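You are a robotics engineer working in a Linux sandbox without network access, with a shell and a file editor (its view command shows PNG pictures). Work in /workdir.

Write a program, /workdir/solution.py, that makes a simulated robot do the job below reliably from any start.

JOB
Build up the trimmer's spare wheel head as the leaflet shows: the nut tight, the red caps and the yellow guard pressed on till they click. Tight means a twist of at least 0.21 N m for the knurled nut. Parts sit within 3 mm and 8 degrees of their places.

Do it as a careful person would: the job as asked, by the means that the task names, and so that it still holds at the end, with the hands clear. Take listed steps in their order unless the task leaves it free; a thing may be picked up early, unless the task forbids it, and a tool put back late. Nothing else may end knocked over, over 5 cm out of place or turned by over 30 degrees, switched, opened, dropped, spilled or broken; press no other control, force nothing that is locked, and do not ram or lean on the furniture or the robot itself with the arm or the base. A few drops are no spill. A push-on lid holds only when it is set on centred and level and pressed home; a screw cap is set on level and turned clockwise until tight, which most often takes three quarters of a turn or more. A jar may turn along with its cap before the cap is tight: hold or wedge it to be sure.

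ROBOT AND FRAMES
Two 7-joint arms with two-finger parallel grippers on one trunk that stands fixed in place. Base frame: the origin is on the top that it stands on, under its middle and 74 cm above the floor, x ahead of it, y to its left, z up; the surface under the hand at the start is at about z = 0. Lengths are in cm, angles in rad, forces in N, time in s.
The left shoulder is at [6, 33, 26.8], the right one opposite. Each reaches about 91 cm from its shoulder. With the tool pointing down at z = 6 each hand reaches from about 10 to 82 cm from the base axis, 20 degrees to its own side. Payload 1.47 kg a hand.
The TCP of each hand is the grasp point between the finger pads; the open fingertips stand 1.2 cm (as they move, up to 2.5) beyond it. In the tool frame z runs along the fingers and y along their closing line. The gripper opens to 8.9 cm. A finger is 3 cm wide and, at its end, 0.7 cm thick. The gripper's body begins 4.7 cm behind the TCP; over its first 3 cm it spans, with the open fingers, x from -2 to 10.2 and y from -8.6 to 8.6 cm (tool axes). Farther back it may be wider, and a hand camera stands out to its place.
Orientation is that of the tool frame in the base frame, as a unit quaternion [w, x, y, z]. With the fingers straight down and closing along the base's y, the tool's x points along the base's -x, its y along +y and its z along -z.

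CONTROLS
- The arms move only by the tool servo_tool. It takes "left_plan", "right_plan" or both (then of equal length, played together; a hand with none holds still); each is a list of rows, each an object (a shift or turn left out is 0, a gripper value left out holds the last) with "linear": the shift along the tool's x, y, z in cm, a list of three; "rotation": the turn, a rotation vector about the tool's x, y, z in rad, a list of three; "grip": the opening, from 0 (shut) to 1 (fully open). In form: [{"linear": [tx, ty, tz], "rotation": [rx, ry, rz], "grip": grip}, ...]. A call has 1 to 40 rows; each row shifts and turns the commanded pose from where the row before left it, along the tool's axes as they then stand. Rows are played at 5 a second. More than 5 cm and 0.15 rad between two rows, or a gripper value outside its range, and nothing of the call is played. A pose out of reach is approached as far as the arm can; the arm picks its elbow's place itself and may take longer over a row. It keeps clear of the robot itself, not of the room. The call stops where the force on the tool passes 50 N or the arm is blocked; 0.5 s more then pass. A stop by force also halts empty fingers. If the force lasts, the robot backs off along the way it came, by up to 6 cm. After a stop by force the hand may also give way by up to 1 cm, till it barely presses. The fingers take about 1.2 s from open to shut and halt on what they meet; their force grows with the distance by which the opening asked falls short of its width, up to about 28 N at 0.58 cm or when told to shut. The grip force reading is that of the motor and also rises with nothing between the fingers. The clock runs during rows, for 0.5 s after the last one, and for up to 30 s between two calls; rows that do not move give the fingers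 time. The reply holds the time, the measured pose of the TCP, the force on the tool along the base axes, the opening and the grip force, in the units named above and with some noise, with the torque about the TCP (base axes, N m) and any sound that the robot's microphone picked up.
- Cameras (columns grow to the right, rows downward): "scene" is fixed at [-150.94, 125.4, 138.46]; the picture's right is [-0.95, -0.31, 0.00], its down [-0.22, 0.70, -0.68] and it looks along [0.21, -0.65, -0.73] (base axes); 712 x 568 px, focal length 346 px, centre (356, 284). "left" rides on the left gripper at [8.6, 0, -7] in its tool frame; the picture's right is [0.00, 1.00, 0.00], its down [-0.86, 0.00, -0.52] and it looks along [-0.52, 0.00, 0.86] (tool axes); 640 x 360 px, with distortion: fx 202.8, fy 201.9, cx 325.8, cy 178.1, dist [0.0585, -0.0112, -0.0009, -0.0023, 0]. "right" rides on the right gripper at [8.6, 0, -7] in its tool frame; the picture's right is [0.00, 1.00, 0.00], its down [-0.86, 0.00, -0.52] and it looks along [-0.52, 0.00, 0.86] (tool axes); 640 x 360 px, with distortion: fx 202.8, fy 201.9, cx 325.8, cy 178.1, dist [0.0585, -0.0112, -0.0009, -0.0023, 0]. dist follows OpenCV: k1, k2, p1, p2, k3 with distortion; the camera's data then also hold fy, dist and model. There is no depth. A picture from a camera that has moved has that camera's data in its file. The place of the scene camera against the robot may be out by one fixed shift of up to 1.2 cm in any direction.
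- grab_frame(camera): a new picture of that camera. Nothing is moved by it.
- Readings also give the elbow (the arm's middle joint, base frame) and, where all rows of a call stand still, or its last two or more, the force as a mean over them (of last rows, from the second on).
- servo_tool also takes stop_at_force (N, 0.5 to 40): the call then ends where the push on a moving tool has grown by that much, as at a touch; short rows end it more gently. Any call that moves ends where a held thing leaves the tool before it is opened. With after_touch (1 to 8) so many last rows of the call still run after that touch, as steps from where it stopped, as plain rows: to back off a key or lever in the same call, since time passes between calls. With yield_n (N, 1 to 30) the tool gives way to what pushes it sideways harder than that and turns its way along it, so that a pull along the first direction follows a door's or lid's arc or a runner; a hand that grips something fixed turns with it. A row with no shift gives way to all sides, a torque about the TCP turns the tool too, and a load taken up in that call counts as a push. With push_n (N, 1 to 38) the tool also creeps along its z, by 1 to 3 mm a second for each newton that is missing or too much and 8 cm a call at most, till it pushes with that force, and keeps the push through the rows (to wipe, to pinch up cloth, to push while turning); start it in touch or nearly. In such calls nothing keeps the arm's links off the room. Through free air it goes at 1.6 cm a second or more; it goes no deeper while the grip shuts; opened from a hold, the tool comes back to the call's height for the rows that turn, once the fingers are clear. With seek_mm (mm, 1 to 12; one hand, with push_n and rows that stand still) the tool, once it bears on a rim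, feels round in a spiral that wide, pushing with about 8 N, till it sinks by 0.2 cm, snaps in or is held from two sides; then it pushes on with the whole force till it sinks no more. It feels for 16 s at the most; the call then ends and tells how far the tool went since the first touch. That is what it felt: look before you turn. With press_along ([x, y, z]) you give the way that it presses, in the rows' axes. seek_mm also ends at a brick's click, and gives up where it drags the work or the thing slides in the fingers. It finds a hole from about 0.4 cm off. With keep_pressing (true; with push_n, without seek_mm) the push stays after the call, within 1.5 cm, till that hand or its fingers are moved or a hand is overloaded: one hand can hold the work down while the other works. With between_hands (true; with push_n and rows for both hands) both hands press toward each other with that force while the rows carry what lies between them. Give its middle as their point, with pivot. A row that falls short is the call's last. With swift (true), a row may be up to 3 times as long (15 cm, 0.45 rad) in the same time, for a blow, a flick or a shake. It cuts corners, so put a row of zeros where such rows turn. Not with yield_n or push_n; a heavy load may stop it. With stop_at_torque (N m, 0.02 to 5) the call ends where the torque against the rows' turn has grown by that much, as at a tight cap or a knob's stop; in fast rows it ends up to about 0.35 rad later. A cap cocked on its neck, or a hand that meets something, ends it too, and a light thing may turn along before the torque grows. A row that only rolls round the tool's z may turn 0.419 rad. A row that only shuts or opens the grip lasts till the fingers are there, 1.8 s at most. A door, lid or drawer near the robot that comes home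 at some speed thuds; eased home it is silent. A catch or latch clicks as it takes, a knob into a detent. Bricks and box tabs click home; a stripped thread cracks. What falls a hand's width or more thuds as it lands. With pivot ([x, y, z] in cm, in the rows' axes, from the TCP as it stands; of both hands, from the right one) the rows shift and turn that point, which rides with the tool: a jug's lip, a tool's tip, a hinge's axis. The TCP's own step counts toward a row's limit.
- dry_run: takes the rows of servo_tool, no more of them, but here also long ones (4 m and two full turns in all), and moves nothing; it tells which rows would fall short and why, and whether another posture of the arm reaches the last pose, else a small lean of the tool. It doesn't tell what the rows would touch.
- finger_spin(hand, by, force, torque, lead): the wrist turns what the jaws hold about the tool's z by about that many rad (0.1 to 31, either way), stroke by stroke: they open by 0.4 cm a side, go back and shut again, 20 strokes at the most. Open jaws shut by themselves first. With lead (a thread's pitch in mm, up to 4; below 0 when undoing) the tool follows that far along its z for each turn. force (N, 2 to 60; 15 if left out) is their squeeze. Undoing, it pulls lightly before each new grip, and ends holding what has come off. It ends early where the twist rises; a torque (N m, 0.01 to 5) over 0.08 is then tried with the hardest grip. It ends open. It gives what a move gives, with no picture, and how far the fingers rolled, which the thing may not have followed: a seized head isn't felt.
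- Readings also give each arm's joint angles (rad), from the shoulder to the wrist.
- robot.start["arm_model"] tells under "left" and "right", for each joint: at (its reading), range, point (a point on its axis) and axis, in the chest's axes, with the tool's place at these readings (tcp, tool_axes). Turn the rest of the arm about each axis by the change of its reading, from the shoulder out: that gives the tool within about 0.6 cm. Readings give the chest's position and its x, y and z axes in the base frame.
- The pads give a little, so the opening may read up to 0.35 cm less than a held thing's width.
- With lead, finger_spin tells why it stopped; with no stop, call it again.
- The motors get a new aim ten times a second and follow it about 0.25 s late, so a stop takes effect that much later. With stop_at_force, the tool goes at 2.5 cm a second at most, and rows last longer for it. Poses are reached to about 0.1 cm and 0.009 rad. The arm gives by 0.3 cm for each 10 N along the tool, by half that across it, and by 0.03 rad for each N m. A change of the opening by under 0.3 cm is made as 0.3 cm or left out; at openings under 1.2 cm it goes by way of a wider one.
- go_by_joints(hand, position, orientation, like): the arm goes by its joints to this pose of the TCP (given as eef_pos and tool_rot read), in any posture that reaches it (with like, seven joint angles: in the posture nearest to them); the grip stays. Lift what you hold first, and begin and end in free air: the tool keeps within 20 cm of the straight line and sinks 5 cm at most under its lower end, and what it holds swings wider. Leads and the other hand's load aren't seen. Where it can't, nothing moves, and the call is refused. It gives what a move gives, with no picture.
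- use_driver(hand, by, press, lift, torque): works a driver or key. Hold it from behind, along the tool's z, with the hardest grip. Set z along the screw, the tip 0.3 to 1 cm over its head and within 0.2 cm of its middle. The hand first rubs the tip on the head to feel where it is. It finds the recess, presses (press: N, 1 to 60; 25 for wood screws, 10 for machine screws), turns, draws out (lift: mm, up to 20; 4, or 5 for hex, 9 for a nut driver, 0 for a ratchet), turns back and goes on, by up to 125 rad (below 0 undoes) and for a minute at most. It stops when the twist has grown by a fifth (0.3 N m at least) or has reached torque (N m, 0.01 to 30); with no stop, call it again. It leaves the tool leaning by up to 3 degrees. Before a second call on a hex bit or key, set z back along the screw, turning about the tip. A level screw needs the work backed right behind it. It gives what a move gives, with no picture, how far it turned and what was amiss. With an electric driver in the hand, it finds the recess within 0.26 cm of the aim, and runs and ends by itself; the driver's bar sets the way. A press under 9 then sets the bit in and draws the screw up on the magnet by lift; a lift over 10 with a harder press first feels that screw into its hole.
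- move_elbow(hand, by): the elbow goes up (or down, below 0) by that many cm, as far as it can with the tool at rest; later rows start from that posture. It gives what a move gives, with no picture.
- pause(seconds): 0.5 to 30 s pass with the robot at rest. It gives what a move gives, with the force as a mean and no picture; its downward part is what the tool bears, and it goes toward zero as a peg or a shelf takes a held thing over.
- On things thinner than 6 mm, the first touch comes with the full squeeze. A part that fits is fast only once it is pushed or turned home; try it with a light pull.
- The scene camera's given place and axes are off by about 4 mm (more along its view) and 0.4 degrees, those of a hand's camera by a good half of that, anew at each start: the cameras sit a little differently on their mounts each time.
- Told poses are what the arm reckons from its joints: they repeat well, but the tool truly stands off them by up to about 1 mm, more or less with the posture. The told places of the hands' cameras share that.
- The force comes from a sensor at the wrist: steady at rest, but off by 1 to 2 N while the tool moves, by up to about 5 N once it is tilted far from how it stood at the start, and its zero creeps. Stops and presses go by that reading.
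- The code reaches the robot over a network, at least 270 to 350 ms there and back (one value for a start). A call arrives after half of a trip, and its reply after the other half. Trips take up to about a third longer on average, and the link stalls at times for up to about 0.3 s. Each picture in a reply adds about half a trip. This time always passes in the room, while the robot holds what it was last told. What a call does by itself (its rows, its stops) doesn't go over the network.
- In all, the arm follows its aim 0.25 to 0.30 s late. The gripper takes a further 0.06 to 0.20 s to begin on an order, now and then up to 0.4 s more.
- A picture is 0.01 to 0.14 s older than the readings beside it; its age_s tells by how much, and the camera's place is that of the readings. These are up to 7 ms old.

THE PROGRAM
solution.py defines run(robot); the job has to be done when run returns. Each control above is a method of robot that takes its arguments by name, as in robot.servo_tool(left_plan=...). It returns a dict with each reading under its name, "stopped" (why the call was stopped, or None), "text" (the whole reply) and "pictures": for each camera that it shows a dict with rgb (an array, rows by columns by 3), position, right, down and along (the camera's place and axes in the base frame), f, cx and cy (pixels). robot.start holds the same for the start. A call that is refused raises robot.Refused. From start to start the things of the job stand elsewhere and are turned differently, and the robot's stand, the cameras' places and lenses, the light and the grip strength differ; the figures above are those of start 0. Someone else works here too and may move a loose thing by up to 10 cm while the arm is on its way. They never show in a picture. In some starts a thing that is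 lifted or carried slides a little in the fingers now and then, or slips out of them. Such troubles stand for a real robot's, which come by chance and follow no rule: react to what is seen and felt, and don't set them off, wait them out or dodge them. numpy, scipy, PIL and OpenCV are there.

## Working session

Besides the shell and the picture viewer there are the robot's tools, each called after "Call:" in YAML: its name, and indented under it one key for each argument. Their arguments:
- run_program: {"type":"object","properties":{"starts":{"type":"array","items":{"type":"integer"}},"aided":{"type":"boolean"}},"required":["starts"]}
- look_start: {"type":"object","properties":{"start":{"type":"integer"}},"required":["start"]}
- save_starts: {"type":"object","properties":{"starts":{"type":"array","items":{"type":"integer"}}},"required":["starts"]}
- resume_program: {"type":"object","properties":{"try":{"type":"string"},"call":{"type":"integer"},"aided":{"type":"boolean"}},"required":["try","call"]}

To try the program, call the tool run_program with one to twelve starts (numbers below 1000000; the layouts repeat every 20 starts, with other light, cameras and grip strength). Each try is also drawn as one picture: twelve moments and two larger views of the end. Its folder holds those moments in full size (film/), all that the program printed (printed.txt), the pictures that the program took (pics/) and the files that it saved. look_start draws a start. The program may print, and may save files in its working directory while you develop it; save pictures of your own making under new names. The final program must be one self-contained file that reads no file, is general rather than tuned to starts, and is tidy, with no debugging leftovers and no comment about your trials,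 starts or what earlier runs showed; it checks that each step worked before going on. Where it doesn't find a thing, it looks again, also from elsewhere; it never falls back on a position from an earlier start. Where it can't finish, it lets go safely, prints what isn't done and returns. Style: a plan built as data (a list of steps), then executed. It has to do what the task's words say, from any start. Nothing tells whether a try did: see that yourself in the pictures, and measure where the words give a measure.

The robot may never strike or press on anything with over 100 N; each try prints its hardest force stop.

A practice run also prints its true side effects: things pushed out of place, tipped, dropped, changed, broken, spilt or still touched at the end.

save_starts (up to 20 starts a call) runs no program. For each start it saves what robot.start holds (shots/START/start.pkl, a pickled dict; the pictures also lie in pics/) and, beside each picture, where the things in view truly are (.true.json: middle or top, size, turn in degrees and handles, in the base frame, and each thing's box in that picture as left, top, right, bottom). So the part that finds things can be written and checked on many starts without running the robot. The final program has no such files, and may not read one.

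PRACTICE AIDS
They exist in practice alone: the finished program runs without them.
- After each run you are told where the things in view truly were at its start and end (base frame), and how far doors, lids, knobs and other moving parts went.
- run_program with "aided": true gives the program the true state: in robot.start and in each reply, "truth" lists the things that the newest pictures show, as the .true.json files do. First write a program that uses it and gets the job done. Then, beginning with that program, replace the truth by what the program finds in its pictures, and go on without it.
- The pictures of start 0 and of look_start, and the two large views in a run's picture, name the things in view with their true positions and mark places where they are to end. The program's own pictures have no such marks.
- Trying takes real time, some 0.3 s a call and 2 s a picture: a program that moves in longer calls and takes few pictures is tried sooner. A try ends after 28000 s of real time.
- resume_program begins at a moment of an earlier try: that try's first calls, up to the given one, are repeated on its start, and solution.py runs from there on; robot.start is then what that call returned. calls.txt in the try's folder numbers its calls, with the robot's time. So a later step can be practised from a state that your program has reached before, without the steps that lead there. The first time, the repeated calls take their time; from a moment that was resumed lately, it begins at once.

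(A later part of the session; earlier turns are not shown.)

```bash
cd /workdir; cat src/c_vision.py
```

```text
# ---------------------------------------------------------------- seeing

def fingertip(gap):
    """How far the fingertips stand beyond the TCP at an opening."""
    return np.sqrt(5.5 ** 2 - (gap / 2 - .888) ** 2) - 2.974


def finger_solids(gap):
    """Pad, backing, knuckle and link of both fingers, in the tool's frame."""
    y, z = gap / 2, fingertip(gap)
    link = np.vstack([box(-1.4, 1.4, y + .2, y + 2.1, z - 5.2, z - 3.9), box(-1.4, 1.4, 1.2, max(5.3, y + 3.6), -5.6, -4.7)])
    finger = [box(-1.52, 1.52, y, y + .7, z - 3.9, z), box(-.8, .8, y + .6, y + 1.35, z - 4.2, z - .8), link]
    return finger + [solid * [1, -1, 1] for solid in finger]


def sample(image, pixels):
    """Bilinear values of an image at an array of (column, row)."""
    grid = pixels.reshape(len(pixels), -1, 2).astype(np.float32)
    values = cv2.remap(image, grid[..., 0], grid[..., 1], cv2.INTER_LINEAR, borderMode=cv2.BORDER_REPLICATE)
    return values.reshape(pixels.shape[:-1] + image.shape[2:])


def camera_pose(picture):
    u, _, vt = np.linalg.svd(np.array([picture['right'], picture['down'], picture['along']], float).T)
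    return Pose(picture['position'], u @ vt)


@dataclass
class Camera:
    """What is known of a hand's camera: its told place on the tool, the error of that, and the bench's tint in it."""
    mount: Pose
    error: np.ndarray = field(default_factory=lambda: np.zeros(6))
    bench_tint: np.ndarray = None


HIDDEN = -1


class View:
    """One picture of a hand's camera, with the place it was taken from."""

    def __init__(self, picture, camera, gap):
        self.told = camera_pose(picture)
        self.tool = self.told @ camera.mount.inverse()
        self.correct(camera.error)
        self.focal = np.array([picture['f'], picture.get('fy', picture['f'])])
        self.centre = np.array([picture['cx'], picture['cy']])
        self.lens = np.array(picture.get('dist', np.zeros(5)), float)
        self.image = cv2.GaussianBlur(np.asarray(picture['rgb'], np.float32), (0, 0), .6)
        self.size = np.array(self.image.shape[1::-1])
        self.fingers = Shape(finger_solids(gap), spacing=20)
        logs = np.log(cv2.GaussianBlur(self.image, (0, 0), .7) + 4)
        tint = logs[..., [0, 2]] - logs[..., [1]]
        if camera.bench_tint is None:
            camera.bench_tint = self.commonest(tint)
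        misfit = [length((tint - camera.bench_tint - middle) / spread) for middle, spread in COLOURS.values()]
        self.colour = np.argmin(misfit + [np.full_like(misfit[0], 3.2)], axis=0)
        self.colour[self.covered(self.fingers, self.tool, 2)] = HIDDEN
        self.colour[self.size[1] - 24:] = HIDDEN
        green, bench = self.image[..., 1], self.coloured(['bench'])
        self.shade = green / np.median(green[bench] if bench.sum() > 2000 else green)

    def commonest(self, tint):
        """The commonest pale green tint at the bench's height."""
        spots = np.mgrid[12:50, -55:55, :1].reshape(3, -1).T
        tints = sample(tint, self.project(spots[self.shows(spots)]))
        tints = tints[length(tints - (-.26, -.22)) < .2]
        alike = length(tints[:, None] - tints[::10]) < .05
        return np.median(tints[alike[:, alike.sum(0).argmax()]], axis=0)

    def correct(self, mount_error):
        self.camera = self.told @ Pose().nudged(mount_error)

    def project(self, points):
        local = (points - self.camera.p) @ self.camera.R
        flat = local[..., :2] / np.maximum(local[..., 2:], .1)
        flat *= np.minimum(1, 2.2 / (length(flat)[..., None] + 1e-9))
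        x, y = flat[..., 0], flat[..., 1]
        k1, k2, p1, p2, k3 = self.lens
        r2 = x * x + y * y
        gain = 1 + r2 * (k1 + r2 * (k2 + r2 * k3))
        bent = np.stack([x * gain + 2 * p1 * x * y + p2 * (r2 + 2 * x * x),
                         y * gain + 2 * p2 * x * y + p1 * (r2 + 2 * y * y)], -1)
        return bent * self.focal + self.centre

    def rays(self, pixels):
        """The directions in which the pixels look."""
        flat = (np.asarray(pixels, float).reshape(-1, 1, 2) - self.centre) / self.focal
        flat = cv2.undistortPointsIter(flat, np.eye(3), self.lens, None, None, (3, 20, 1e-7)).reshape(-1, 2)
        return unit(np.c_[flat, np.ones(len(flat))] @ self.camera.R.T)

    def on_plane(self, pixels, z):
        """Where the rays through the pixels meet the level plane at height z."""
        rays = self.rays(pixels)
        return self.camera.p + rays * ((z - self.camera.p[2]) / np.minimum(rays[:, 2], -1e-3))[:, None]

    def shows(self, points, others=()):
        """Tells for each point whether it is in the picture and not behind a finger or another thing."""
        pixels = self.project(points)
        seen = ((pixels > 3) & (pixels < self.size - [4, 24])).all(1)
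        for shape, pose, margin in [(self.fingers, self.tool, .08)] + [(t.kind.shape, t.pose, -.02) for t in others]:
            back = pose.inverse()
            seen &= ~shape.hides(back(self.camera.p), back(points), margin)
        return seen

    def covered(self, shape, pose, margin):
        """The pixels that a shape covers, and those within margin of them."""
        mask = np.zeros(self.image.shape[:2], np.uint8)
        for solid in shape.solids:
            cv2.fillConvexPoly(mask, cv2.convexHull(self.project(pose(solid)).round().astype(np.int32)), 1)
        return cv2.dilate(mask, np.ones((2 * margin + 1,) * 2)) > 0

    def coloured(self, colours):
        return np.isin(self.colour, [list(COLOURS).index(name) for name in colours])

    def fill(self, thing):
        """The share of a thing's silhouette that has its colours."""
        inside = self.covered(thing.kind.shape, thing.pose, 0) & (self.colour != HIDDEN)
        return np.count_nonzero(inside & self.coloured(thing.kind.colours)) / max(np.count_nonzero(inside), 1)

    def patches(self, kind, explained=()):
        """The convex hulls of the patches that look like a kind of thing, largest first, without what is explained."""
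        mask = self.coloured(kind.colours).astype(np.uint8)
        for thing in explained:
            mask[self.covered(thing.kind.shape, thing.pose, 2)] = 0
        mask = cv2.morphologyEx(mask, cv2.MORPH_OPEN, np.ones((3, 3)))
        count, labels, stats, _ = cv2.connectedComponentsWithStats(mask)
        areas, hulls = stats[:, cv2.CC_STAT_AREA], []
        for label in sorted(range(1, count), key=lambda label: -areas[label]):
            if areas[label] > 30 and kind.shade[0] < np.median(self.shade[labels == label]) < kind.shade[1]:
                hulls.append(cv2.convexHull(np.argwhere(labels == label)[:, ::-1].astype(np.float32)))
        return hulls

    def may_be(self, patch, kind, point):
        """Tells whether a patch is whole and about as large as a thing of this kind looks at a point."""
        extent = cv2.minEnclosingCircle(patch)[1] * ((point - self.camera.p) @ self.camera.R[:, 2]) / self.focal[0]
        return .45 < extent / kind.shape.radius < 1.9 and ((patch > 1) & (patch < self.size - [2, 26])).all()

    def overlap(self, points, patch):
        """How well the points' silhouette and a patch cover each other in the picture, from 0 to 1."""
        hulls = [cv2.convexHull(self.project(points).astype(np.float32))[:, 0], patch[:, 0]]
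        both = np.clip(np.vstack(hulls), 0, self.size - [1, 24])
        scale = 120 / (np.ptp(both, axis=0) + 1)
        first, second = [cv2.fillConvexPoly(np.zeros((120, 120), np.uint8), ((hull - both.min(0)) * scale * 8).astype(np.int32),
                                            1, shift=3) for hull in hulls]
        return np.count_nonzero(first & second) / max(np.count_nonzero(first | second), 1)


class Outline:
    """The edges of a shape as a view should show them, and the search for them in its picture."""

    def __init__(self, view, shape, pose, others=()):
        index = shape.edges(pose.inverse()(view.camera.p))
        index = index[view.shows(pose(shape.points[index]), others)] if len(index) else index
        self.view, self.index, self.points = view, index, shape.points[index]
        self.pixels = view.project(pose(self.points))
        along = view.project(pose(self.points + shape.steps[index])) - self.pixels
        self.weight = np.minimum(length(along), 4)
        self.along = unit(along)
        self.across = self.along[:, ::-1] * [1, -1]

    def contrast(self, reach):
        """Offsets across the edges, and the relative contrast at each, as points by offsets."""
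        offsets = np.arange(-np.ceil(reach) - 1, np.ceil(reach) + 1.25, .5)
        line = self.pixels[:, None] + offsets[:, None] * self.across[:, None]
        colours = sum(sample(self.view.image, line + side * self.along[:, None]) for side in (-1, 0, 1)) / 3
        step = length(colours[:, 2:] - colours[:, :-2])
        return offsets[1:-1], step, np.sqrt(length(colours[:, 1:-1]) + 40)

    def match(self, reach):
        """For each point: the offset of the likeliest edge, and how clear that edge is (0 to 1)."""
        offsets, step, scale = self.contrast(reach)
        before, here, after = step[:, :-2], step[:, 1:-1], step[:, 2:]
        clear = (here / scale[:, 1:-1]) ** 2
        clear = np.where((here >= before) & (here > after), clear / (clear + .5), 0)
        best = (clear * np.exp(-(offsets[1:-1] / reach) ** 2)).argmax(1)
        at = np.arange(len(best)), best
        fine = .25 * (after[at] - before[at]) / np.maximum(2 * here[at] - before[at] - after[at], 1e-6)
        return offsets[1:-1][best] + np.clip(fine, -.25, .25), clear[at]


def fit(views, shape, place, spread, reaches=(4, 2.5, 1.5, 1.5), others=()):
    """Finds the unknowns with which the shape's edges fall on edges in the pictures.

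    place(unknowns, view) gives the shape's pose (and may correct the view); spread tells how far
    each unknown is expected to be from 0. Returns the unknowns and the share of edges found.
    """
    spread = np.asarray(spread, float)
    unknowns, support = np.zeros(len(spread)), 0.
    for reach in reaches:
        slopes, misses, weights, total = [], [], [], 1e-9
        for view in views:
            outline = Outline(view, shape, place(unknowns, view), others)
            if len(outline.index) < 4:
                continue
            miss, clear = outline.match(reach)
            moved = [view.project(place(unknowns + step, view)(outline.points)) for step in np.eye(len(spread)) * 1e-4]
            slopes.append(((np.array(moved) - outline.pixels) * outline.across).sum(2).T / 1e-4)
            misses.append(miss)
            weights.append(clear * outline.weight)
            total += outline.weight.sum()
        if not slopes:
            break
        slopes, misses, weights = np.vstack(slopes), np.concatenate(misses), np.concatenate(weights)
        change = np.zeros(len(spread))
        for _ in range(6):
            trust = weights / (1 + ((misses - slopes @ change) / (.4 * reach)) ** 2) ** 2
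            change = np.linalg.solve((slopes.T * trust) @ slopes + np.diag(spread ** -2),
                                     (slopes.T * trust) @ misses - unknowns / spread ** 2)
        unknowns = unknowns + change
        support = (weights * np.exp(-((misses - slopes @ change) / .9) ** 2)).sum() / total
    for view in views:
        place(unknowns, view)
    return unknowns, support


FLAT = [0, 1, 5]


def refit(views, thing, spread, reaches=(4, 2.5, 1.5, 1.5), others=(), axes=np.eye(3)):
    """The thing where its edges are seen, and the share of them found.

    spread holds the expected errors of its place and turn, along and about the given axes.
    """
    free = np.flatnonzero(spread)
    basis = np.kron(np.eye(2), axes)[:, free]

    def place(unknowns, _=None):
        return thing.pose.nudged(basis @ unknowns)

    unknowns, support = fit(views, thing.kind.shape, place, np.array(spread)[free], reaches, others)
    return Thing(thing.kind, place(unknowns), thing.score), support


def centre_of(patch):
    moments = cv2.moments(patch)
    return np.array([moments['m10'], moments['m01']]) / moments['m00']


def meeting_point(sightings):
    """The point nearest to the rays through the middles of the patches, and by how much they miss it."""
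    eyes = [view.camera.p for view, _ in sightings]
    across = [np.eye(3) - np.outer(ray, ray) for view, patch in sightings for ray in view.rays(centre_of(patch))]
    point = np.linalg.solve(sum(across), sum(matrix @ eye for matrix, eye in zip(across, eyes)))
    return point, max(length(matrix @ (point - eye)) for matrix, eye in zip(across, eyes))


def lay_on(view, patch, kind, rotation, floor):
    """A thing of this kind, turned so, that rests on the floor where the patch is seen."""
    middle = rotation @ kind.shape.middle
    foot = floor - (kind.shape.corners @ rotation.T)[:, 2].min()
    spot = view.on_plane(centre_of(patch), foot + middle[2])[0]
    return Thing(kind, Pose(spot - middle, rotation))


def cover(sightings, thing):
    """How well a thing covers its patch in each view, from 0 to 1."""
    return np.mean([view.overlap(thing.corners, patch) for view, patch in sightings])


def slide_onto(sightings, thing, stride, free=FLAT):
    """Shifts and turns a thing, in ever smaller strides, till it best covers its patch in each view."""
    steps = np.eye(6)[free] / np.repeat([1, thing.kind.shape.radius], 3)
    best = Thing(thing.kind, thing.pose, cover(sightings, thing))
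    while stride > .08:
        pivot = Pose(best.middle)
        trials = [Thing(thing.kind, pivot.nudged(stride * step) @ pivot.inverse() @ best.pose) for step in (*steps, *-steps)]
        for trial in trials:
            trial.score = cover(sightings, trial)
        trial = max(trials, key=lambda trial: trial.score)
        if trial.score > best.score + 1e-3:
            best = trial
        else:
            stride /= 2
    return best


def first_guesses(sightings, kind, place):
    """The likeliest turns of a small thing for each way it can rest; place(rotation) puts the thing so turned."""
    guesses = []
    for rest in [np.eye(3), *kind.falls]:
        yaws = [0] if kind.round and abs(rest[2, 2]) > .99 else range(0, 360, 20)
        turned = [place(about_z(yaw) @ rest) for yaw in yaws]
        for guess in turned:
            guess.score = cover(sightings, guess)
        guesses += sorted(turned, key=lambda guess: -guess.score)[:4]
    least = max(.4, max(guess.score for guess in guesses) - .2)
    return [guess for guess in guesses if guess.score > least]


def read_as(sightings, guess, spread, others=()):
    """The guess fitted to the patches and then to the edges, with a score for both."""
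    guess = slide_onto(sightings, guess, .3, np.flatnonzero(np.array(spread) >= .1))
    thing, support = refit([view for view, _ in sightings], guess, spread, others=others)
    thing.score = cover(sightings, thing) * np.sqrt(support)
    return thing


def readings_on(view, patch, kind, floor):
    """The ways in which a patch can be a small thing of this kind that rests on the floor."""
    sightings, lean = [(view, patch)], .05 if kind is SHIELD else 0
    for guess in first_guesses(sightings, kind, lambda rotation: lay_on(view, patch, kind, rotation, floor)):
        thing = read_as(sightings, guess, [.3, .3, 1.9 * lean, lean, lean, .15])
        thing.score *= 1 if guess.pose.tilt < 1 else .85
        yield thing


def readings_at(sightings, kind, middle, floor, others):
    """The ways in which patches of two views can be one small thing of this kind, be it level, leaning or fallen."""
    for guess in first_guesses(sightings, kind, lambda rotation: Thing(kind, Pose(middle - rotation @ kind.shape.middle, rotation))):
        leaning = read_as(sightings, guess, [.3, .3, .3, .2, .2, .15], others)
        flat = read_as(sightings, guess, [.3, .3, .3, .01, .01, .15], others)
        if abs(flat.foot - floor) < .5:
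            flat = read_as(sightings, Thing(kind, flat.pose.raised(floor - flat.foot)), [.2, .2, .05, .003, .003, .05], others)
        for thing, odds in ((flat, 1), (leaning, 1 if kind is SHIELD else .93)):
            thing.score *= odds * (1 if thing.pose.tilt < 30 else .92)
            if thing.foot > floor - .5:
                yield thing
```

```bash
cd /workdir; cat src/d_bench.py src/e_hand.py
```

```text
# ---------------------------------------------------------------- what is where

SHOULDERS = {'left': np.array([6., 33.]), 'right': np.array([6., -33.])}
ROBOT_BODY = Thing(Kind('robot', (), Shape(
    [post(radius, centre, 0, height) for centre in SHOULDERS.values() for radius, height in ((6.4, 1.5), (5, 34))]
    + [post(8.3, (-3, 0), 0, 8), post(5, (-3, 0), 0, 60)], spacing=1.5)), Pose())


class Trouble(Exception):
    """A step can't go on as planned."""


def within(point, outline):
    """How far a point lies inside the convex hull of an outline, seen from above; below 0 outside it."""
    hull = cv2.convexHull(outline[:, :2].astype(np.float32))
    return cv2.pointPolygonTest(hull, (float(point[0]), float(point[1])), True)


def alike(one, other):
    return bool(set(one.colours) & set(other.colours))


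def clash(view, one, other):
    """Two readings that can't both be true, as they stand for the same piece of the picture."""
    return (alike(one.kind, other.kind) and length(one.middle - other.middle) < 6
            and view.overlap(one.corners, cv2.convexHull(view.project(other.corners).astype(np.float32))) > .2)


class Bench:
    """The things on the bench, as last seen."""

    def __init__(self):
        self.leaflet = self.casting = None
        self.boards = []
        self.loose = []
        self.mounted = []       # the parts that are done, placed in the casting's frame
        self.refuted = []       # readings that a close look did not bear out

    @property
    def fitted(self):
        return [Thing(part.kind, self.casting.pose @ part.pose) for part in self.mounted]

    @property
    def things(self):
        return [thing for thing in (self.leaflet, self.casting, *self.boards, *self.loose, *self.fitted) if thing]

    @property
    def wanted(self):
        """The kinds of which some are still loose."""
        return [kind for kind in (BLOCK, *PARTS) if kind.count > sum(part.kind is kind for part in self.mounted)]

    def floor(self, point):
        """The height of the top that lies under a point."""
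        bases = self.boards + [thing for thing in self.loose if thing.kind is BLOCK]
        tops = [thing.pose(solid) for thing in bases for solid in thing.kind.shape.solids]
        if self.casting:
            tops += [self.casting.pose(solid) for solid in CASTING.shape.solids[:2]]
        return max([0.] + [top[:, 2].max() for top in tops if within(point, top) > 0])

    def in_work_area(self, view, point):
        return 4 < point[0] < 62 and abs(point[1]) < 62 and view.shows(point[None], [self.leaflet, ROBOT_BODY])[0]

    def find_leaflet(self, view):
        for patch in view.patches(LEAFLET)[:3]:
            guess = lay_on(view, patch, LEAFLET, np.eye(3), 0)
            guess = slide_onto([(view, patch)], guess, 8)
            if guess.score > .7 and 30 < guess.pose.p[0] < 75:
                self.leaflet = refit([view], guess, [1, 1, 0, 0, .02, .03], (8, 4, 2))[0]
                return True
        return False

    def large_thing(self, view, patch, kind, yaws):
        guesses = [lay_on(view, patch, kind, about_z(yaw), 0) for yaw in yaws]
        guess = max((slide_onto([(view, patch)], guess, 2) for guess in guesses), key=lambda thing: thing.score)
        thing, support = refit([view], guess, [.6, .6, 0, 0, 0, .06], (8, 4, 2.5, 2))
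        thing.score = guess.score * np.sqrt(support) * view.shows(thing.corners).mean()
        return thing

    def find_casting(self, view):
        patches = [patch for patch in view.patches(CASTING, [self.leaflet]) if cv2.contourArea(patch) > 150
                   and self.in_work_area(view, view.on_plane(centre_of(patch), 2)[0])]
        if patches:
            patch = cv2.convexHull(np.vstack(patches))
            rough = self.large_thing(view, patch, CASTING, (0, 45, 90, 135))
            ends = [Thing(CASTING, rough.pose @ level(0, 0, 0, yaw)) for yaw in (0, 180)]
            casting, support = max((refit([view], end, [.3, .3, 0, 0, 0, .02]) for end in ends), key=lambda r: r[1])
            if rough.score > .4:
                self.casting = casting
        return self.casting is not None

    def note_boards(self, view):
        for patch in view.patches(BOARD, [self.leaflet])[:2]:
            if cv2.contourArea(patch) > 3000 and self.in_work_area(view, view.on_plane(centre_of(patch), .9)[0]):
                board = self.large_thing(view, patch, BOARD, (-30, 0, 30))
                same = [known for known in self.boards if length(known.middle - board.middle) < 18]
                if board.score > max([.2] + [known.score if view.fill(known) > .6 else .45 for known in same]):
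                    self.boards = [known for known in self.boards if known not in same] + [board]

    def patches(self, view, kind):
        return view.patches(kind, [self.leaflet] + [thing for thing in self.fitted if alike(thing.kind, kind)])

    def readings(self, view, kind):
        """The ways in which patches of a view can be loose things of this kind."""
        for patch in self.patches(view, kind):
            spot = view.on_plane(centre_of(patch), 2)[0]
            if view.may_be(patch, kind, spot) and self.in_work_area(view, spot):
                floors = {self.floor(view.on_plane(centre_of(patch), z)[0]) for z in (1.5, 5.4)}
                for floor in floors | {min(self.floor(spot), .9)}:
                    for thing in readings_on(view, patch, kind, floor):
                        if thing.score > .3 and self.stands(thing) and not self.is_refuted(thing):
                            thing.score *= .7 if floor > 1.7 else 1
                            yield thing

    def stands(self, thing):
        if thing.kind is BLOCK:
            return abs(thing.foot - .9) < .1
        return abs(thing.foot - self.floor(thing.middle)) < (.9 if thing.kind is SHIELD else .1)

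    def is_refuted(self, thing):
        return any(other.kind is thing.kind and length(other.middle - thing.middle) < 2.5 for other in self.refuted)

    def hidden_share(self, eye, thing):
        """The share of a thing that is behind other things or, as eye sees it, runs into one of its own colour."""
        points = thing.pose(thing.kind.shape.points[::5])
        hidden = np.zeros(len(points), bool)
        for other in self.obstacles(but=thing):
            if other.kind is not BOARD and other.kind is not BLOCK:
                ends, margin = (eye + 1.3 * (points - eye), .3) if alike(other.kind, thing.kind) else (points, -.1)
                hidden |= other.kind.shape.hides(other.pose.inverse()(eye), other.pose.inverse()(ends), margin)
        return hidden.mean()

    def merge(self, views, readings, benefit):
        """Takes the best readings in place of the known things they clash with, unless these scored better by the benefit."""
        fresh = []
        for thing in sorted(readings, key=lambda thing: -thing.score):
            rivals = [known for known in self.loose if any(clash(view, thing, known) for view in views)]
            if not any(known in fresh or known.score > thing.score + benefit for known in rivals):
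                self.loose = [known for known in self.loose if known not in rivals] + [thing]
                fresh.append(thing)
        return fresh

    def note(self, view):
        """Brings the boards and loose things up to date with a view."""
        self.note_boards(view)
        self.loose = [thing for thing in self.loose if thing.kind in self.wanted and (
            view.fill(thing) > .25 or view.shows(thing.corners, self.obstacles(but=thing)).mean() < .4)]
        self.merge([view], [thing for kind in self.wanted for thing in self.readings(view, kind)], .12)

    def locate(self, views, expected):
        """The part that two views show at or near the expected one, however it stands or lies; None if they show none."""
        others = [thing for thing in self.things if thing.kind is CASTING or thing.kind.grip and not alike(thing.kind, expected.kind)]
        readings = []
        for kind in (kind for kind in self.wanted if kind.grip and alike(kind, expected.kind)):
            for patches in product(*[self.patches(view, kind) for view in views]):
                sightings = list(zip(views, patches))
                middle, miss = meeting_point(sightings)
                if (miss < .2 + .15 * kind.shape.radius and length(middle - expected.middle) < 12 and -.5 < middle[2] < 11
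                        and all(view.may_be(patch, kind, middle) for view, patch in sightings)):
                    readings += readings_at(sightings, kind, middle, min(self.floor(middle), middle[2]), others)
        fresh = self.merge(views, [thing for thing in readings if thing.score > .42], 1)
        found = [thing for thing in fresh if thing.kind is expected.kind]
        self.loose = [thing for thing in self.loose if thing in found or thing.kind is not expected.kind
                      or length(thing.middle - expected.middle) > 2.5]
        if not found:
            self.refuted.append(expected)
        return min(found, key=lambda thing: length(thing.middle - expected.middle), default=None)

    def obstacles(self, but=None):
        return [thing for thing in self.things if thing is not but] + [ROBOT_BODY]

    def free_spots(self, shoulder, near, radius):
        """Flat places with room for a part of this radius, where a hand can work upright; the nearest first."""
        spots = [np.array([x, y]) for x in range(14, 42, 2) for y in range(-52, 54, 2)
                 if 25 < length((x, y) - shoulder) < 44 and length((x, y) - near[:2]) > 4]
        for spot in sorted(spots, key=lambda spot: length(spot - near[:2])):
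            floors = {self.floor(point) for point in circle(radius + 2, *spot, sides=12)}
            if len(floors) == 1 and all(within(spot, thing.corners) < -radius - (3.5 if thing in self.loose else 6)
                                        for thing in self.things if thing.kind is not BOARD):
                yield np.array([*spot, floors.pop()])


# ---------------------------------------------------------------- a hand

FULL_GAP = 8.87
HAND_BODY = [box(-2.6, 2.6, -5.3, 5.3, -7.7, -4.7), box(-3.7, 3.7, -5.3, 5.3, -17, -7.7), box(-6, -3.5, -2.5, 2.5, -12, -8),
             box(2.6, 10.7, -4.5, 4.5, -11, -5.6), prism(circle(5, sides=8), -30, -17)]


def grown(solids, sideways, lengthways):
    steps = box(-sideways, sideways, -sideways, sideways, -lengthways, lengthways)
    clouds = [(solid[:, None] + steps).reshape(-1, 3) for solid in solids]
    return Shape([cloud[ConvexHull(cloud).vertices] for cloud in clouds], spacing=.5)


@lru_cache(maxsize=None)
def hand_shape(gap, sideways, lengthways=.12):
    """The hand at an opening, with a margin around it."""
    return grown(finger_solids(gap) + HAND_BODY, sideways, lengthways)


@lru_cache(maxsize=None)
def with_margin(kind):
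    return grown(kind.shape.solids, .9, .9)


def lowest(pose, gap):
    return pose(hand_shape(round(gap, 1), 0., 0.).corners)[:, 2].min()


def attitude(pose):
    """The tool's yaw, and its lean in the axes so turned."""
    lean, yaw = lean_and_yaw(pose.R @ POINTING_DOWN)
    return yaw, about_z(-yaw) @ lean


def backed(pose, distance):
    return pose @ Pose((0, 0, -distance))


def centred(pose, kind):
    """A part's pose in the tool's frame once the shutting fingers have squared and centred it."""
    if kind.round and abs(pose.R[1, 2]) < .7:
        across = np.array([0, 1, 0]) - pose.R[1, 2] * pose.R[:, 2]
    else:
        across = max(pose.R.T, key=lambda axis: abs(axis[1]))
    R = turn(np.cross(across / length(across) * np.sign(across[1]), (0, 1, 0))) @ pose.R
    point = np.array(kind.grip.tips) if kind is SHIELD and abs(R[1, 0]) > .7 else kind.shape.middle
    return Pose(pose(point) * [1, 0, 1] - R @ point, R)


class Dropped(Trouble):
    """The part is no longer between the fingers."""


class Hand:
    def __init__(self, robot, name):
        self.robot, self.name = robot, name
        self.side = 1 if name == 'left' else -1
        self.shoulder = SHOULDERS[name]
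        self.load = None        # the part in the fingers, placed in the tool's frame
        self.least_gap = 0.     # below this opening the part is gone
        self.clicked = False
        self.read(robot.start)
        self.camera = Camera(self.pose.inverse() @ camera_pose(robot.start['pictures'][name]))

    def read(self, reply):
        w, x, y, z = reply[f'{self.name}_tool_rot']
        self.pose = Pose(reply[f'{self.name}_eef_pos'], Rotation.from_quat([x, y, z, w]).as_matrix())
        self.gap = reply[f'{self.name}_finger_gap']
        self.last_joint = np.degrees(reply[f'{self.name}_joint angles'][6])
        self.clicked |= 'snap' in reply['text'] or 'click' in reply['text']
        if self.load and self.gap < self.least_gap:
            name, self.load = self.load.kind.name, None
            raise Dropped(f'the {name} slipped out of the fingers')
        return reply

    @property
    def held(self):
        """The part in the fingers, placed in the base frame."""
        return Thing(self.load.kind, self.pose @ self.load.pose)

    def bearing(self, pose):
        return heading(pose.p[:2] - self.shoulder)

    def wind(self, pose):
        """The tool's yaw against the arm's bearing; the wrist can take it from 0 to 360."""
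        return (attitude(pose)[0] - self.bearing(pose)) % 360

    def swung(self, pose, position):
        """The pose taken to another position, with the wrist wound the same."""
        return Pose(position, about_z(self.bearing(Pose(position)) - self.bearing(pose)) @ pose.R)

    def suits(self, pose, lenient=False):
        """Tells whether the arm can take a pose without folding up, stretching out or winding its wrist to the end."""
        wrist = backed(pose, 24.7).p
        out = length(wrist[:2] - self.shoulder)
        return 15 < out < 66 and np.hypot(out - 7.6, wrist[2] - 26.8) > 13.6 - .3 * lenient and (lenient or 15 < self.wind(pose) < 345)

    def path(self, goals, step, turn_step=7.5):
        """Poses in even steps from the present one through the goals, never turning the wrist past its ends."""
        here, poses = self.pose, []
        yaw, lean = attitude(here)
        rough = self.bearing(here) + 180 + self.side * self.last_joint
        yaw = rough + wrap(yaw - rough)
        for goal in goals:
            goal_yaw, goal_lean = attitude(goal)
            swing = wrap(goal_yaw - yaw)
            if abs(swing) > 5:
                swing = self.bearing(goal) + self.wind(goal) - yaw
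            turning = abs(swing) + np.degrees(length(goal_lean - lean))
            count = max(1, int(np.ceil(max(length(goal.p - here.p) / step, turning / turn_step))))
            poses += [Pose(here.p + (goal.p - here.p) * share,
                           about_z(yaw + swing * share) @ turn(lean + (goal_lean - lean) * share) @ POINTING_DOWN)
                      for share in np.arange(1, count + 1) / count]
            here, yaw, lean = goal, yaw + swing, goal_lean
        return poses

    def rows(self, poses):
        steps = [a.inverse() @ b for a, b in zip([self.pose] + poses, poses)]
        return [{'linear': step.p.tolist(), 'rotation': turn_vector(step.R).tolist()} for step in steps]

    def reaches(self, goals):
        for coarseness in (1, 2, 4):
            rows = self.rows(self.path(goals, 8 * coarseness, 20 * coarseness))
            if len(rows) <= 40:
                break
        try:
            return 'every row is in reach' in self.robot.dry_run(**{f'{self.name}_plan': rows})['text']
        except self.robot.Refused:
            return False

    def servo(self, rows, **options):
        return self.read(self.robot.servo_tool(**{f'{self.name}_plan': rows}, **options))

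    def move(self, goal, step=4., gap=None, **options):
        """Goes straight to a pose. Returns whether the way was free."""
        rows = self.rows(self.path([goal], step))
        if gap is not None:
            rows[0]['grip'] = min(gap / FULL_GAP, 1.)
        for first in range(0, len(rows), 40):
            if self.servo(rows[first:first + 40], **options)['stopped']:
                return False
        return True

    def go(self, goal, step=4., gap=None):
        """A move through free air."""
        for _ in range(2):
            if not self.move(goal, step, gap):
                raise Trouble(f'the {self.name} hand was stopped on its way')
            if length(self.pose.p - goal.p) < .4:
                return
        if length(self.pose.p - goal.p) > 1.5:
            raise Trouble(f'the {self.name} hand fell short of its aim')

    def settle(self, goal, tolerance):
        for _ in range(5):
            miss = goal @ self.pose.inverse()
            if length(goal.p[:2] - self.pose.p[:2]) < tolerance and length(turn_vector(miss.R)) < .006:
                break
            self.move(goal)

    def feel_to(self, goal, step=.1):
        """Creeps to a pose. Returns whether it touched something on the way."""
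        return not self.move(goal, step, stop_at_force=4)

    def set_gap(self, gap):
        self.servo([{'grip': min(gap / FULL_GAP, 1.)}])

    def grip(self, thing, width):
        """Shuts the fingers on a thing. Returns whether they halted at its width."""
        self.set_gap(0)
        self.least_gap = max(width - .6, .1)
        if self.least_gap < self.gap < width + .3:
            self.load = Thing(thing.kind, centred(self.pose.inverse() @ thing.pose, thing.kind))
        return self.load is not None

    def release(self, slack):
        """Lets go of the part; returns it as it then stands."""
        thing, self.load = self.held, None
        self.set_gap(self.gap + 2 * slack)
        return thing

    def look(self):
        return View(self.robot.grab_frame(camera=self.name)['pictures'][self.name], self.camera, self.gap)
```

```bash
cd /workdir; cat src/f_job.py
```

```text
# ---------------------------------------------------------------- the work

HOVER = 7.8                                              # a part's underside, just over the spindles
ROOM = [(.8, .8), (.6, .45), (.4, .25), (.25, .1)]       # slack of each finger and margin around the hand, roomiest first


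@dataclass
class Step:
    what: str
    kind: Kind
    seat: Pose              # the part's place on the casting
    fasten: str = None      # how it is made fast once it is set on


@dataclass
class Grasp:
    pose: Pose
    width: float
    cost: float
    set_down: float = None      # the pitch at which the part is to be set down and taken anew; None if it needn't be
    gap: float = FULL_GAP


PITCHES = (0, 10, 20, 28, -10, -20, -28)


def least_height(pitch):
    """How high the middle of the fingertips must stay for their lower corner to clear the floor."""
    return .27 + 1.52 * np.sin(np.radians(abs(pitch)))


def upright_grasps(thing):
    kind, grip = thing.kind, thing.kind.grip
    for pitch, yaw in product(PITCHES, range(0, 360, 15) if kind.round else (grip.yaw, grip.yaw + 180)):
        tips = about_z(yaw * kind.round) @ (*grip.tips[:2], max(grip.tips[2], least_height(pitch)))
        pose = thing.pose @ backed(tool_pose(tips, yaw, pitch), fingertip(grip.width))
        yield Grasp(pose, grip.width, 3 * bool(pitch) + abs(pitch) / 20 + .5 * (pitch < 0), pitch or None)


def fallen_grasps(thing):
    """Grasps with which a fallen part can be tipped upright and, failing these, taken to where that is possible."""
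    up, foot = thing.pose.R[:, 2], thing.corners[:, 2].min()
    flat_axis = min(thing.pose.R.T[::-1] if not thing.kind.round else [up], key=lambda axis: abs(axis[2]))
    points = thing.pose(thing.kind.shape.points)

    def across(tips, yaw, pitch, cost, set_down):
        pose = tool_pose((*tips[:2], foot + least_height(pitch)), yaw, pitch)
        local = pose.inverse()(points)
        spans = local[(np.abs(local[:, 0]) < 1.6) & (local[:, 2] < 0), 1]
        if len(spans) and .5 < np.ptp(spans) < 8.2:
            centre = Pose((0, (spans.min() + spans.max()) / 2, -fingertip(np.ptp(spans))))
            yield Grasp(pose @ centre, np.ptp(spans), cost, set_down)

    for yaw in heading(flat_axis) + np.arange(0, 360, 30 if thing.kind.round and abs(up[2]) > .9 else 90):
        away = about_z(yaw)[:, 0]
        if away @ up < -.35 or up[2] < -.95:
            tips = thing.middle + away * (((thing.corners - thing.middle) @ away).max() - 2.25)
            yield from across(tips, yaw, 0, 0, max(-thing.pose.tilt, -72))
        for pitch, shift in product(PITCHES, (0, .8, -.8)):
            yield from across(thing.middle + shift * away, yaw, pitch, 6 + abs(pitch) / 10 + abs(shift), pitch)


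class Fitter:
    def __init__(self, robot):
        self.robot, self.bench = robot, Bench()
        self.hands = [Hand(robot, name) for name in SHOULDERS]
        self.at_work = None

    # ------------------------------------------------------------ getting about

    def way_is_clear(self, hand, goals, gap, margin=1.):
        """Tells whether the hand and its load pass from the first pose through the others without a touch."""
        things, shape = self.bench.obstacles(), hand_shape(round(gap, 1), margin, 1.2)
        poses = hand.path(goals, 2, 12)[len(hand.path(goals[:1], 2, 12)) - 1:]
        if not all(hand.suits(pose, lenient=True) and lowest(pose, gap) > 1.2 for pose in poses):
            return False
        return not any(collides(shape, pose, things) or hand.load and collides(with_margin(hand.load.kind), pose @ hand.load.pose, things)
                       for pose in [poses[-1], *poses])

    def route(self, hand, goal, gap):
        """Poses that lead up, over everything in the way and down to the goal; None if there are none."""
        start, ways = hand.pose, []
        for lift in (0, 2, 4, 7, 11, 16):
            height = min(max(start.p[2], goal.p[2]) + lift, max(28, start.p[2]))
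            first, last = [Pose((*end.p[:2], height), end.R) if lift else end for end in (start, goal)]
            ways.append((lift, [first, last]))
            for cost, spot in ((8, start.p[:2]), (8, goal.p[:2]), (12, (32, 24 * hand.side))):
                ways.append((lift + cost, [first, *[hand.swung(end, (*spot, height)) for end in (start, goal)], last]))
        for margin in (1., .25):
            for _, way in sorted(ways, key=lambda way: way[0]):
                if self.way_is_clear(hand, way, gap, margin):
                    return way + [goal]
        return None

    def travel(self, hand, goal, gap=None):
        if self.at_work is not hand:
            other, self.at_work = self.at_work, None
            if other:
                self.travel(other, tool_pose((29, 48 * other.side, 24), 90 * other.side))
            self.at_work = hand
        goals = self.route(hand, goal, max(hand.gap, gap or 0))
        if goals is None:
            raise Trouble(f'no free way for the {hand.name} hand')
        for pose in goals:
            if length(pose.p - hand.pose.p) > .3 or length(turn_vector(pose.R.T @ hand.pose.R)) > .02:
                hand.go(pose, 3. if hand.load else 4.5, gap)
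        if gap is not None and abs(hand.gap - gap) > .3:
            hand.set_gap(gap)

    def look_from(self, hand, position, yaw, pitch=0):
        self.travel(hand, tool_pose(position, yaw, pitch), FULL_GAP)
        return hand.look()

    # ------------------------------------------------------------ finding things

    def survey(self):
        left, right = self.hands
        for hand in (right, left):
            hand.go(Pose((min(hand.pose.p[0], 31), hand.pose.p[1], max(hand.pose.p[2], 26)), hand.pose.R))
        self.at_work = right
        if not any(self.bench.find_leaflet(self.look_from(left, (31, y, 26), 0, 25)) for y in (3, 15, -9)):
            raise Trouble('the leaflet was not found')
        middle = self.bench.leaflet.pose.p[1]
        if not any(self.bench.find_casting(self.look_from(left, (x, middle + y, 24), 90))
                   for x, y in ((31, -3), (31, -11), (31, 8), (24, -3))):
            raise Trouble('the casting was not found')
        for hand in self.hands:
            self.calibrate(hand)
            for y in (20, 38):
                self.bench.note(self.look_from(hand, (31, self.bench.casting.pose.p[1] + (y - 6) * hand.side, 24), 90 * hand.side))

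    def calibrate(self, hand):
        """Finds how the hand's camera sits on its mount, from views of the casting with the tool turned."""
        casting = self.bench.casting
        views = [self.look_from(hand, casting.pose((0, 0, 13.5)) + about_z(yaw) @ (2, 0, 0), yaw)
                 for yaw in (0, 90 * hand.side, 180 * hand.side)]

        def place(unknowns, view):
            view.correct(unknowns[:6])
            return casting.pose.nudged(np.array([*unknowns[6:8], 0, 0, 0, unknowns[8]]))

        unknowns, support = fit(views, CASTING.shape, place, [.25] * 3 + [.005] * 3 + [.4, .4, .01], (10, 7, 4, 2.5, 1.5, 1.5))
        if support < .35:
            raise Trouble(f'the {hand.name} camera could not be checked on the casting')
        hand.camera.error = unknowns[:6]
        casting.pose = place(unknowns, views[0])

    def known(self, kind):
        return [thing for thing in self.bench.loose if thing.kind is kind]

    def find(self, kind):
        """A loose part of this kind; where none is known, the hands look all over the bench."""
        middle = self.bench.casting.pose.p[1]
        stations = [(hand, (x, middle + y * hand.side, z), yaw * hand.side)
                    for x, z, yaw, ys in ((31, 24, 90, (-4, 14, 32)), (26, 20, 0, (0, 20, 36)), (32, 20, 180, (0, 20, 36)))
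                    for hand in sorted(self.hands, key=lambda hand: hand is not self.at_work) for y in ys]
        for hand, position, yaw in stations:
            if self.known(kind):
                break
            if hand.suits(tool_pose(position, yaw)):
                self.bench.note(self.look_from(hand, position, yaw))
        if not self.known(kind):
            raise Trouble(f'the {kind.name} was not found')
        return min(self.known(kind), key=lambda thing: thing.pose.tilt > 30)

    # ------------------------------------------------------------ taking a part

    def room(self, pose, width, floor, but=None):
        """The index of the roomiest way for the hand to stand open at a pose; None if it can't."""
        things = [thing for thing in self.bench.obstacles(but) if thing.corners[:, 2].max() > floor + .25]
        if lowest(pose, width) > floor + .15:
            for index, (slack, margin) in enumerate(ROOM):
                if not collides(hand_shape(round(width + 2 * slack, 1), margin), pose, things):
                    return index
        return None

    def plan_grasp(self, hand, thing):
        grasps = []
        for grasp in upright_grasps(thing) if thing.pose.tilt < 30 else fallen_grasps(thing):
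            if hand.suits(grasp.pose) and not (grasps and grasp.cost > min(other.cost for other in grasps)):
                room = self.room(grasp.pose, grasp.width, thing.corners[:, 2].min(), but=thing)
                if room is not None:
                    wind = hand.wind(grasp.pose)
                    grasp.cost += .3 * room ** 2 + abs(wind - hand.wind(hand.pose)) / 200 + abs(wind - 180) / 300
                    grasp.gap = min(grasp.width + 2 * ROOM[room][0], FULL_GAP)
                    grasps.append(grasp)
        for grasp in sorted(grasps, key=lambda grasp: grasp.cost)[:25]:
            way = self.route(hand, backed(grasp.pose, 6), grasp.gap)
            if way and hand.reaches(way + [grasp.pose]):
                return grasp
        return None

    def choose(self, thing):
        """The hand and grasp for a thing or, where it is hemmed in, for the part that has to be moved aside first."""
        neighbours = [other for other in self.bench.loose if other.kind.grip and length(other.middle - thing.middle) < 9]
        for target in sorted(neighbours, key=lambda other: length(other.middle - thing.middle)):
            for hand in sorted(self.hands, key=lambda hand: length(target.middle[:2] - hand.shoulder)):
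                grasp = length(target.middle[:2] - hand.shoulder) < 56 and self.plan_grasp(hand, target)
                if grasp:
                    return hand, target, grasp
        raise Trouble(f'the {thing.kind.name} can\'t be got at')

    def inspect(self, hand, thing, over):
        """Looks at a part from two sides. Returns it as it stands, with the views; None if it isn't there."""
        sides = sorted((over @ level(0, 0, 0, roll) for roll in (-70, 70, -40, 40)),
                       key=lambda pose: (abs(wrap(hand.wind(pose) - hand.wind(over))) < 50, abs(hand.wind(pose) - hand.wind(hand.pose))))
        side = next((pose for pose in sides if hand.suits(pose) and abs(hand.wind(pose) - hand.wind(over)) < 90
                     and self.way_is_clear(hand, [pose, over], FULL_GAP) and self.route(hand, pose, FULL_GAP)), backed(over, 6))
        views, readings = [], [thing]
        for pose in (side, over):
            self.travel(hand, pose, FULL_GAP)
            views.append(hand.look())
            readings += [other for other in self.bench.note(views[-1])
                         if other.kind is thing.kind and length(other.middle - thing.middle) < 2.5][:6]
        return self.best_reading(views, readings), views

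    def best_reading(self, views, readings):
        kind = readings[0].kind
        others = [thing for thing in self.bench.things if thing.kind is not BOARD and thing.kind is not LEAFLET
                  and not (thing.kind is kind and length(thing.middle - readings[0].middle) < 2.5)]
        fits = []
        for reading in readings:
            lean = .1 if kind is SHIELD else .01
            thing, support = refit(views, reading, [.3, .3, .2, lean, lean, .1], (6, 4, 2.5, 1.5, 1.5), others)
            thing.score = np.sqrt(support) * min(view.fill(thing) for view in views)
            fits.append(thing)
        best = max(fits, key=lambda thing: thing.score)
        if best.score < .4:
            return None
        self.bench.loose = [thing for thing in self.bench.loose if not clash(views[-1], thing, best)] + [best]
        return best

    def close_on(self, hand, thing, grasp, views):
        """Takes the part, after a last look between the open fingers. Returns whether it is held."""
        self.travel(hand, backed(grasp.pose, 5), grasp.gap)
        hand.go(backed(grasp.pose, 3))
        touched = hand.feel_to(grasp.pose, .4)
        view = hand.look()
        seen, support = refit([view], thing, [.1, .1, .03, 0, 0, .01])
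        if touched and length(hand.pose.p - grasp.pose.p) > .3 or support < .25 or length(seen.pose.p - thing.pose.p) > .3:
            hand.go(backed(grasp.pose, 6))
            return False
        self.bench.loose.remove(thing)
        thing = refit(views + [view], thing, [.1, .1, .1, .003, .003, .02], (2, 1.5))[0]
        if hand.grip(thing, grasp.width):
            hand.go(hand.pose.raised(1.5), .5)
            return True
        hand.set_gap(grasp.gap)
        hand.go(backed(grasp.pose, 6))
        self.bench.loose.append(thing)
        return False

    def take(self, kind):
        """Returns the hand that holds a part of this kind, upright and ready to be set on."""
        for _ in range(12):
            hand, thing, grasp = self.choose(self.find(kind))
            found, views = self.inspect(hand, thing, backed(grasp.pose, 6))
            if not found:
                self.bench.loose = [other for other in self.bench.loose if other is not thing]
                continue
            grasp = self.plan_grasp(hand, found)
            if grasp and self.close_on(hand, found, grasp, views):
                if grasp.set_down is None and found.kind is kind:
                    return hand
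                self.set_down(hand, grasp.set_down or 0)
        raise Trouble(f'the {kind.name} could not be taken')

    def resting_poses(self, hand, wanted_pitch):
        """Poses of the tool at which the held part stands on a free spot, those nearest to the pitch first."""
        load = hand.load
        spots = list(islice(self.bench.free_spots(hand.shoulder, hand.pose.p, load.kind.shape.radius), 80))
        for pitch in np.linspace(wanted_pitch, 0, 1 + int(abs(wanted_pitch) / 3)):
            winds = sorted((90, 60, 270, 300) if pitch < -35 else range(45, 345, 45), key=lambda wind: abs(wind - hand.wind(hand.pose)))
            for spot, wind in product(spots, winds):
                pose = tool_pose((0, 0, 0), heading(spot[:2] - hand.shoulder) + wind, pitch)
                part = Thing(load.kind, pose @ load.pose)
                pose = pose.shifted(spot - [*part.middle[:2], part.corners[:, 2].min()])
                if lowest(pose, hand.gap) < spot[2] + .16:
                    break
                awkward = part.pose.tilt > 48 and abs(wrap(heading(part.pose.R[:, 2]) - hand.bearing(pose))) > 125
                if hand.suits(pose) and not awkward and self.room(pose, hand.gap, spot[2]) == 0:
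                    yield pose, spot[2]

    def set_down(self, hand, pitch=0):
        """Stands the held part on a free spot."""
        for pose, floor in islice(self.resting_poses(hand, pitch), 40):
            way = self.route(hand, pose.raised(2.5), hand.gap)
            if way and hand.reaches(way + [pose]):
                self.travel(hand, pose.raised(2.5))
                hand.go(pose.raised(.8), .6)
                hand.feel_to(pose.raised(-.4))
                part = hand.release(.8)
                hand.go(backed(hand.pose, 3).raised(3), 1.)
                if part.pose.tilt < 48:
                    part.pose = level(*part.pose.p[:2], floor, part.pose.yaw)
                self.bench.loose.append(part)
                return
        raise Trouble(f'no place to set the {hand.load.kind.name} down')

    # ------------------------------------------------------------ setting a part on

    def plan_placing(self, hand, step):
        """The seat turned as suits the hand, and how far over it the fingers have to let go."""
        load, choices = hand.load, []
        for yaw in range(0, 360, 15) if load.kind.round else [0]:
            seat = step.seat @ level(0, 0, 0, yaw - (attitude(load.pose.inverse())[0] if load.kind.round else 0))
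            pose = self.bench.casting.pose @ seat @ load.pose.inverse()
            for drop in np.arange(0, 1.2, .1):
                room = self.room(pose.raised(drop), load.kind.grip.width, DECK) if hand.suits(pose) else None
                if room is not None:
                    cost = 3 * drop + .4 * room + abs(hand.wind(pose) - hand.wind(hand.pose)) / 400 + abs(hand.wind(pose) - 180) / 300
                    choices.append((cost, seat, drop, min(ROOM[room][0], .4)))
                    break
        if not choices:
            raise Trouble(f'no room for the hand to set the {load.kind.name} on')
        return min(choices, key=lambda choice: choice[0])[1:]

    def check_hold(self, hand):
        """Looks at the casting and the held part, and corrects their places. Returns whether the part is still held true."""
        view, bench = hand.look(), self.bench
        held, support = refit([view], hand.held, [.1, .03, .03, .01, .05, .01], (6, 4, 2.5, 1.5, 1.5), axes=hand.pose.R)
        casting, sure = refit([view], bench.casting, [.1, .1, .03, .001, .001, .004], others=[held, *bench.fitted])
        if sure < .3:
            raise Trouble('the casting is not where it was')
        change = casting.pose @ bench.casting.pose.inverse()
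        for thing in (bench.casting, *bench.fitted):
            thing.pose = change @ thing.pose
        slide = length(held.pose.p - hand.held.pose.p)
        lean = np.degrees(length(np.cross(held.pose.R[:, 2], hand.held.pose.R[:, 2])))
        hand.load.pose = hand.pose.inverse() @ held.pose
        return support > .25 and slide < .25 and lean < 5

    def set_on(self, hand, step):
        """Lowers the held part onto its pins and lets go. Returns whether it went on."""
        seat, drop, slack = self.plan_placing(hand, step)

        def tool(height):
            return self.bench.casting.pose @ seat.raised(height) @ hand.load.pose.inverse()

        hover = HOVER - seat.p[2]
        self.travel(hand, tool(hover + 2))
        for _ in range(3):
            hand.go(tool(hover + .3), 1.)
            if not self.check_hold(hand):
                break
            hand.settle(tool(hover), .02)
            hand.feel_to(tool(drop - .15 * (not drop)))
            if step.kind is NUT:
                return True
            if hand.pose.p[2] > tool(drop).p[2] + .25:
                hand.servo([{}] * 3, push_n=10, seek_mm=4)
            if hand.pose.p[2] < tool(drop).p[2] + .25:
                hand.release(slack)
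                return True
            hand.go(hand.pose.raised(tool(hover + .3).p[2] - hand.pose.p[2]), .3)
        hand.go(hand.pose.raised(2))
        self.set_down(hand)
        return False

    def press_home(self, hand, step):
        """Presses on the part with the shut fingertips, ever harder, till it clicks."""
        top = step.kind.shape.corners[:, 2].max()
        spot = self.bench.casting.pose @ step.seat
        tips = spot((*step.kind.grip.tips[:2], top))
        pose = backed(tool_pose(tips, attitude(hand.pose)[0]), fingertip(0))
        hand.go(hand.pose.raised(pose.p[2] + 1.6 - hand.pose.p[2]), 1.)
        hand.set_gap(0)
        hand.settle(pose.raised(1.2), .06)
        hand.feel_to(pose.raised(-.5))
        for force in (20, 30, 38):
            if not hand.clicked:
                hand.servo([{}] * 5, push_n=force)
        if not hand.clicked:
            hand.move(hand.pose.raised(-2), .1, stop_at_force=40)
        return hand.clicked

    def screw_tight(self, hand, step):
        hand.load = None
        for _ in range(8):
            reply = hand.read(self.robot.finger_spin(hand=hand.name, by=20, force=15, torque=.3, lead=1.))
            if 'rose to the torque' in reply['text']:
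                return True
        return False

    def check_seat(self, hand, step):
        """Lifts the hand and looks whether the part sits at its place."""
        hand.go(hand.pose.raised(13.5 - hand.pose.p[2]), 1.)
        hand.set_gap(FULL_GAP)
        view, bench = hand.look(), self.bench
        expected = Thing(step.kind, bench.casting.pose @ step.seat)
        seen, support = refit([view], expected, [.02, .02, .3, .02, .02, .01], (6, 4, 2.5, 1.5), [bench.casting, *bench.fitted])
        if support > .25 and abs(seen.pose.p[2] - expected.pose.p[2]) < .25 and seen.pose.tilt < 6:
            bench.fitted.append(expected)
            return True
        bench.note(view)
        return False

    def do(self, step):
        for _ in range(8):
            try:
                hand = self.take(step.kind)
                hand.clicked = False
                if self.set_on(hand, step):
                    fast = getattr(self, step.fasten)(hand, step) if step.fasten else True
                    if self.check_seat(hand, step) and fast:
                        return
            except Dropped as trouble:
                print(f'{trouble}; looking for it')
                hand = self.at_work
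                hand.go(hand.pose.raised(max(0, 16 - hand.pose.p[2])), gap=FULL_GAP)
                hand.set_gap(FULL_GAP)
                self.bench.note(hand.look())
        raise Trouble(f'the {step.kind.name} would not go on')

    def finish(self):
        """Sets down what is held and takes the hands clear."""
        hand = self.at_work
        if hand.load:
            self.set_down(hand)
        self.travel(hand, tool_pose((29, 48 * hand.side, 24), 90 * hand.side))


PLAN = [
    Step('bush on the left spindle', BUSH, level(*LEFT_SPINDLE, DECK)),
    Step('bush on the right spindle', BUSH, level(*RIGHT_SPINDLE, DECK)),
    Step('dust shield over the bushes, lip at the back', SHIELD, level(.88, -.272, 4.9)),
    Step('feed wheel on the left bush', FEED_WHEEL, level(*LEFT_SPINDLE, 5.1)),
    Step('pinch wheel on the right bush', PINCH_WHEEL, level(*RIGHT_SPINDLE, 5.1)),
    Step('red cap pressed on the left spindle', CAP, level(*LEFT_SPINDLE, 6.6), 'press_home'),
    Step('red cap pressed on the right spindle', CAP, level(*RIGHT_SPINDLE, 6.6), 'press_home'),
    Step('edge guide on stud and dowel, point to the wheels', GUIDE, level(-4.59, -.57, DECK)),
    Step('knurled nut tight on the stud', NUT, level(*STUD, 6.2), 'screw_tight'),
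    Step('yellow guard pressed on the rear pins', GUARD, level(3.07, 0, DECK), 'press_home'),
]


def run(robot):
    fitter, todo = Fitter(robot), list(PLAN)
    try:
        fitter.survey()
        while todo:
            fitter.do(todo[0])
            print('done:', todo.pop(0).what)
    except (Trouble, robot.Refused) as trouble:
        print(f'stopped: {trouble}')
        print('not done:', '; '.join(step.what for step in todo))
    fitter.finish()
```

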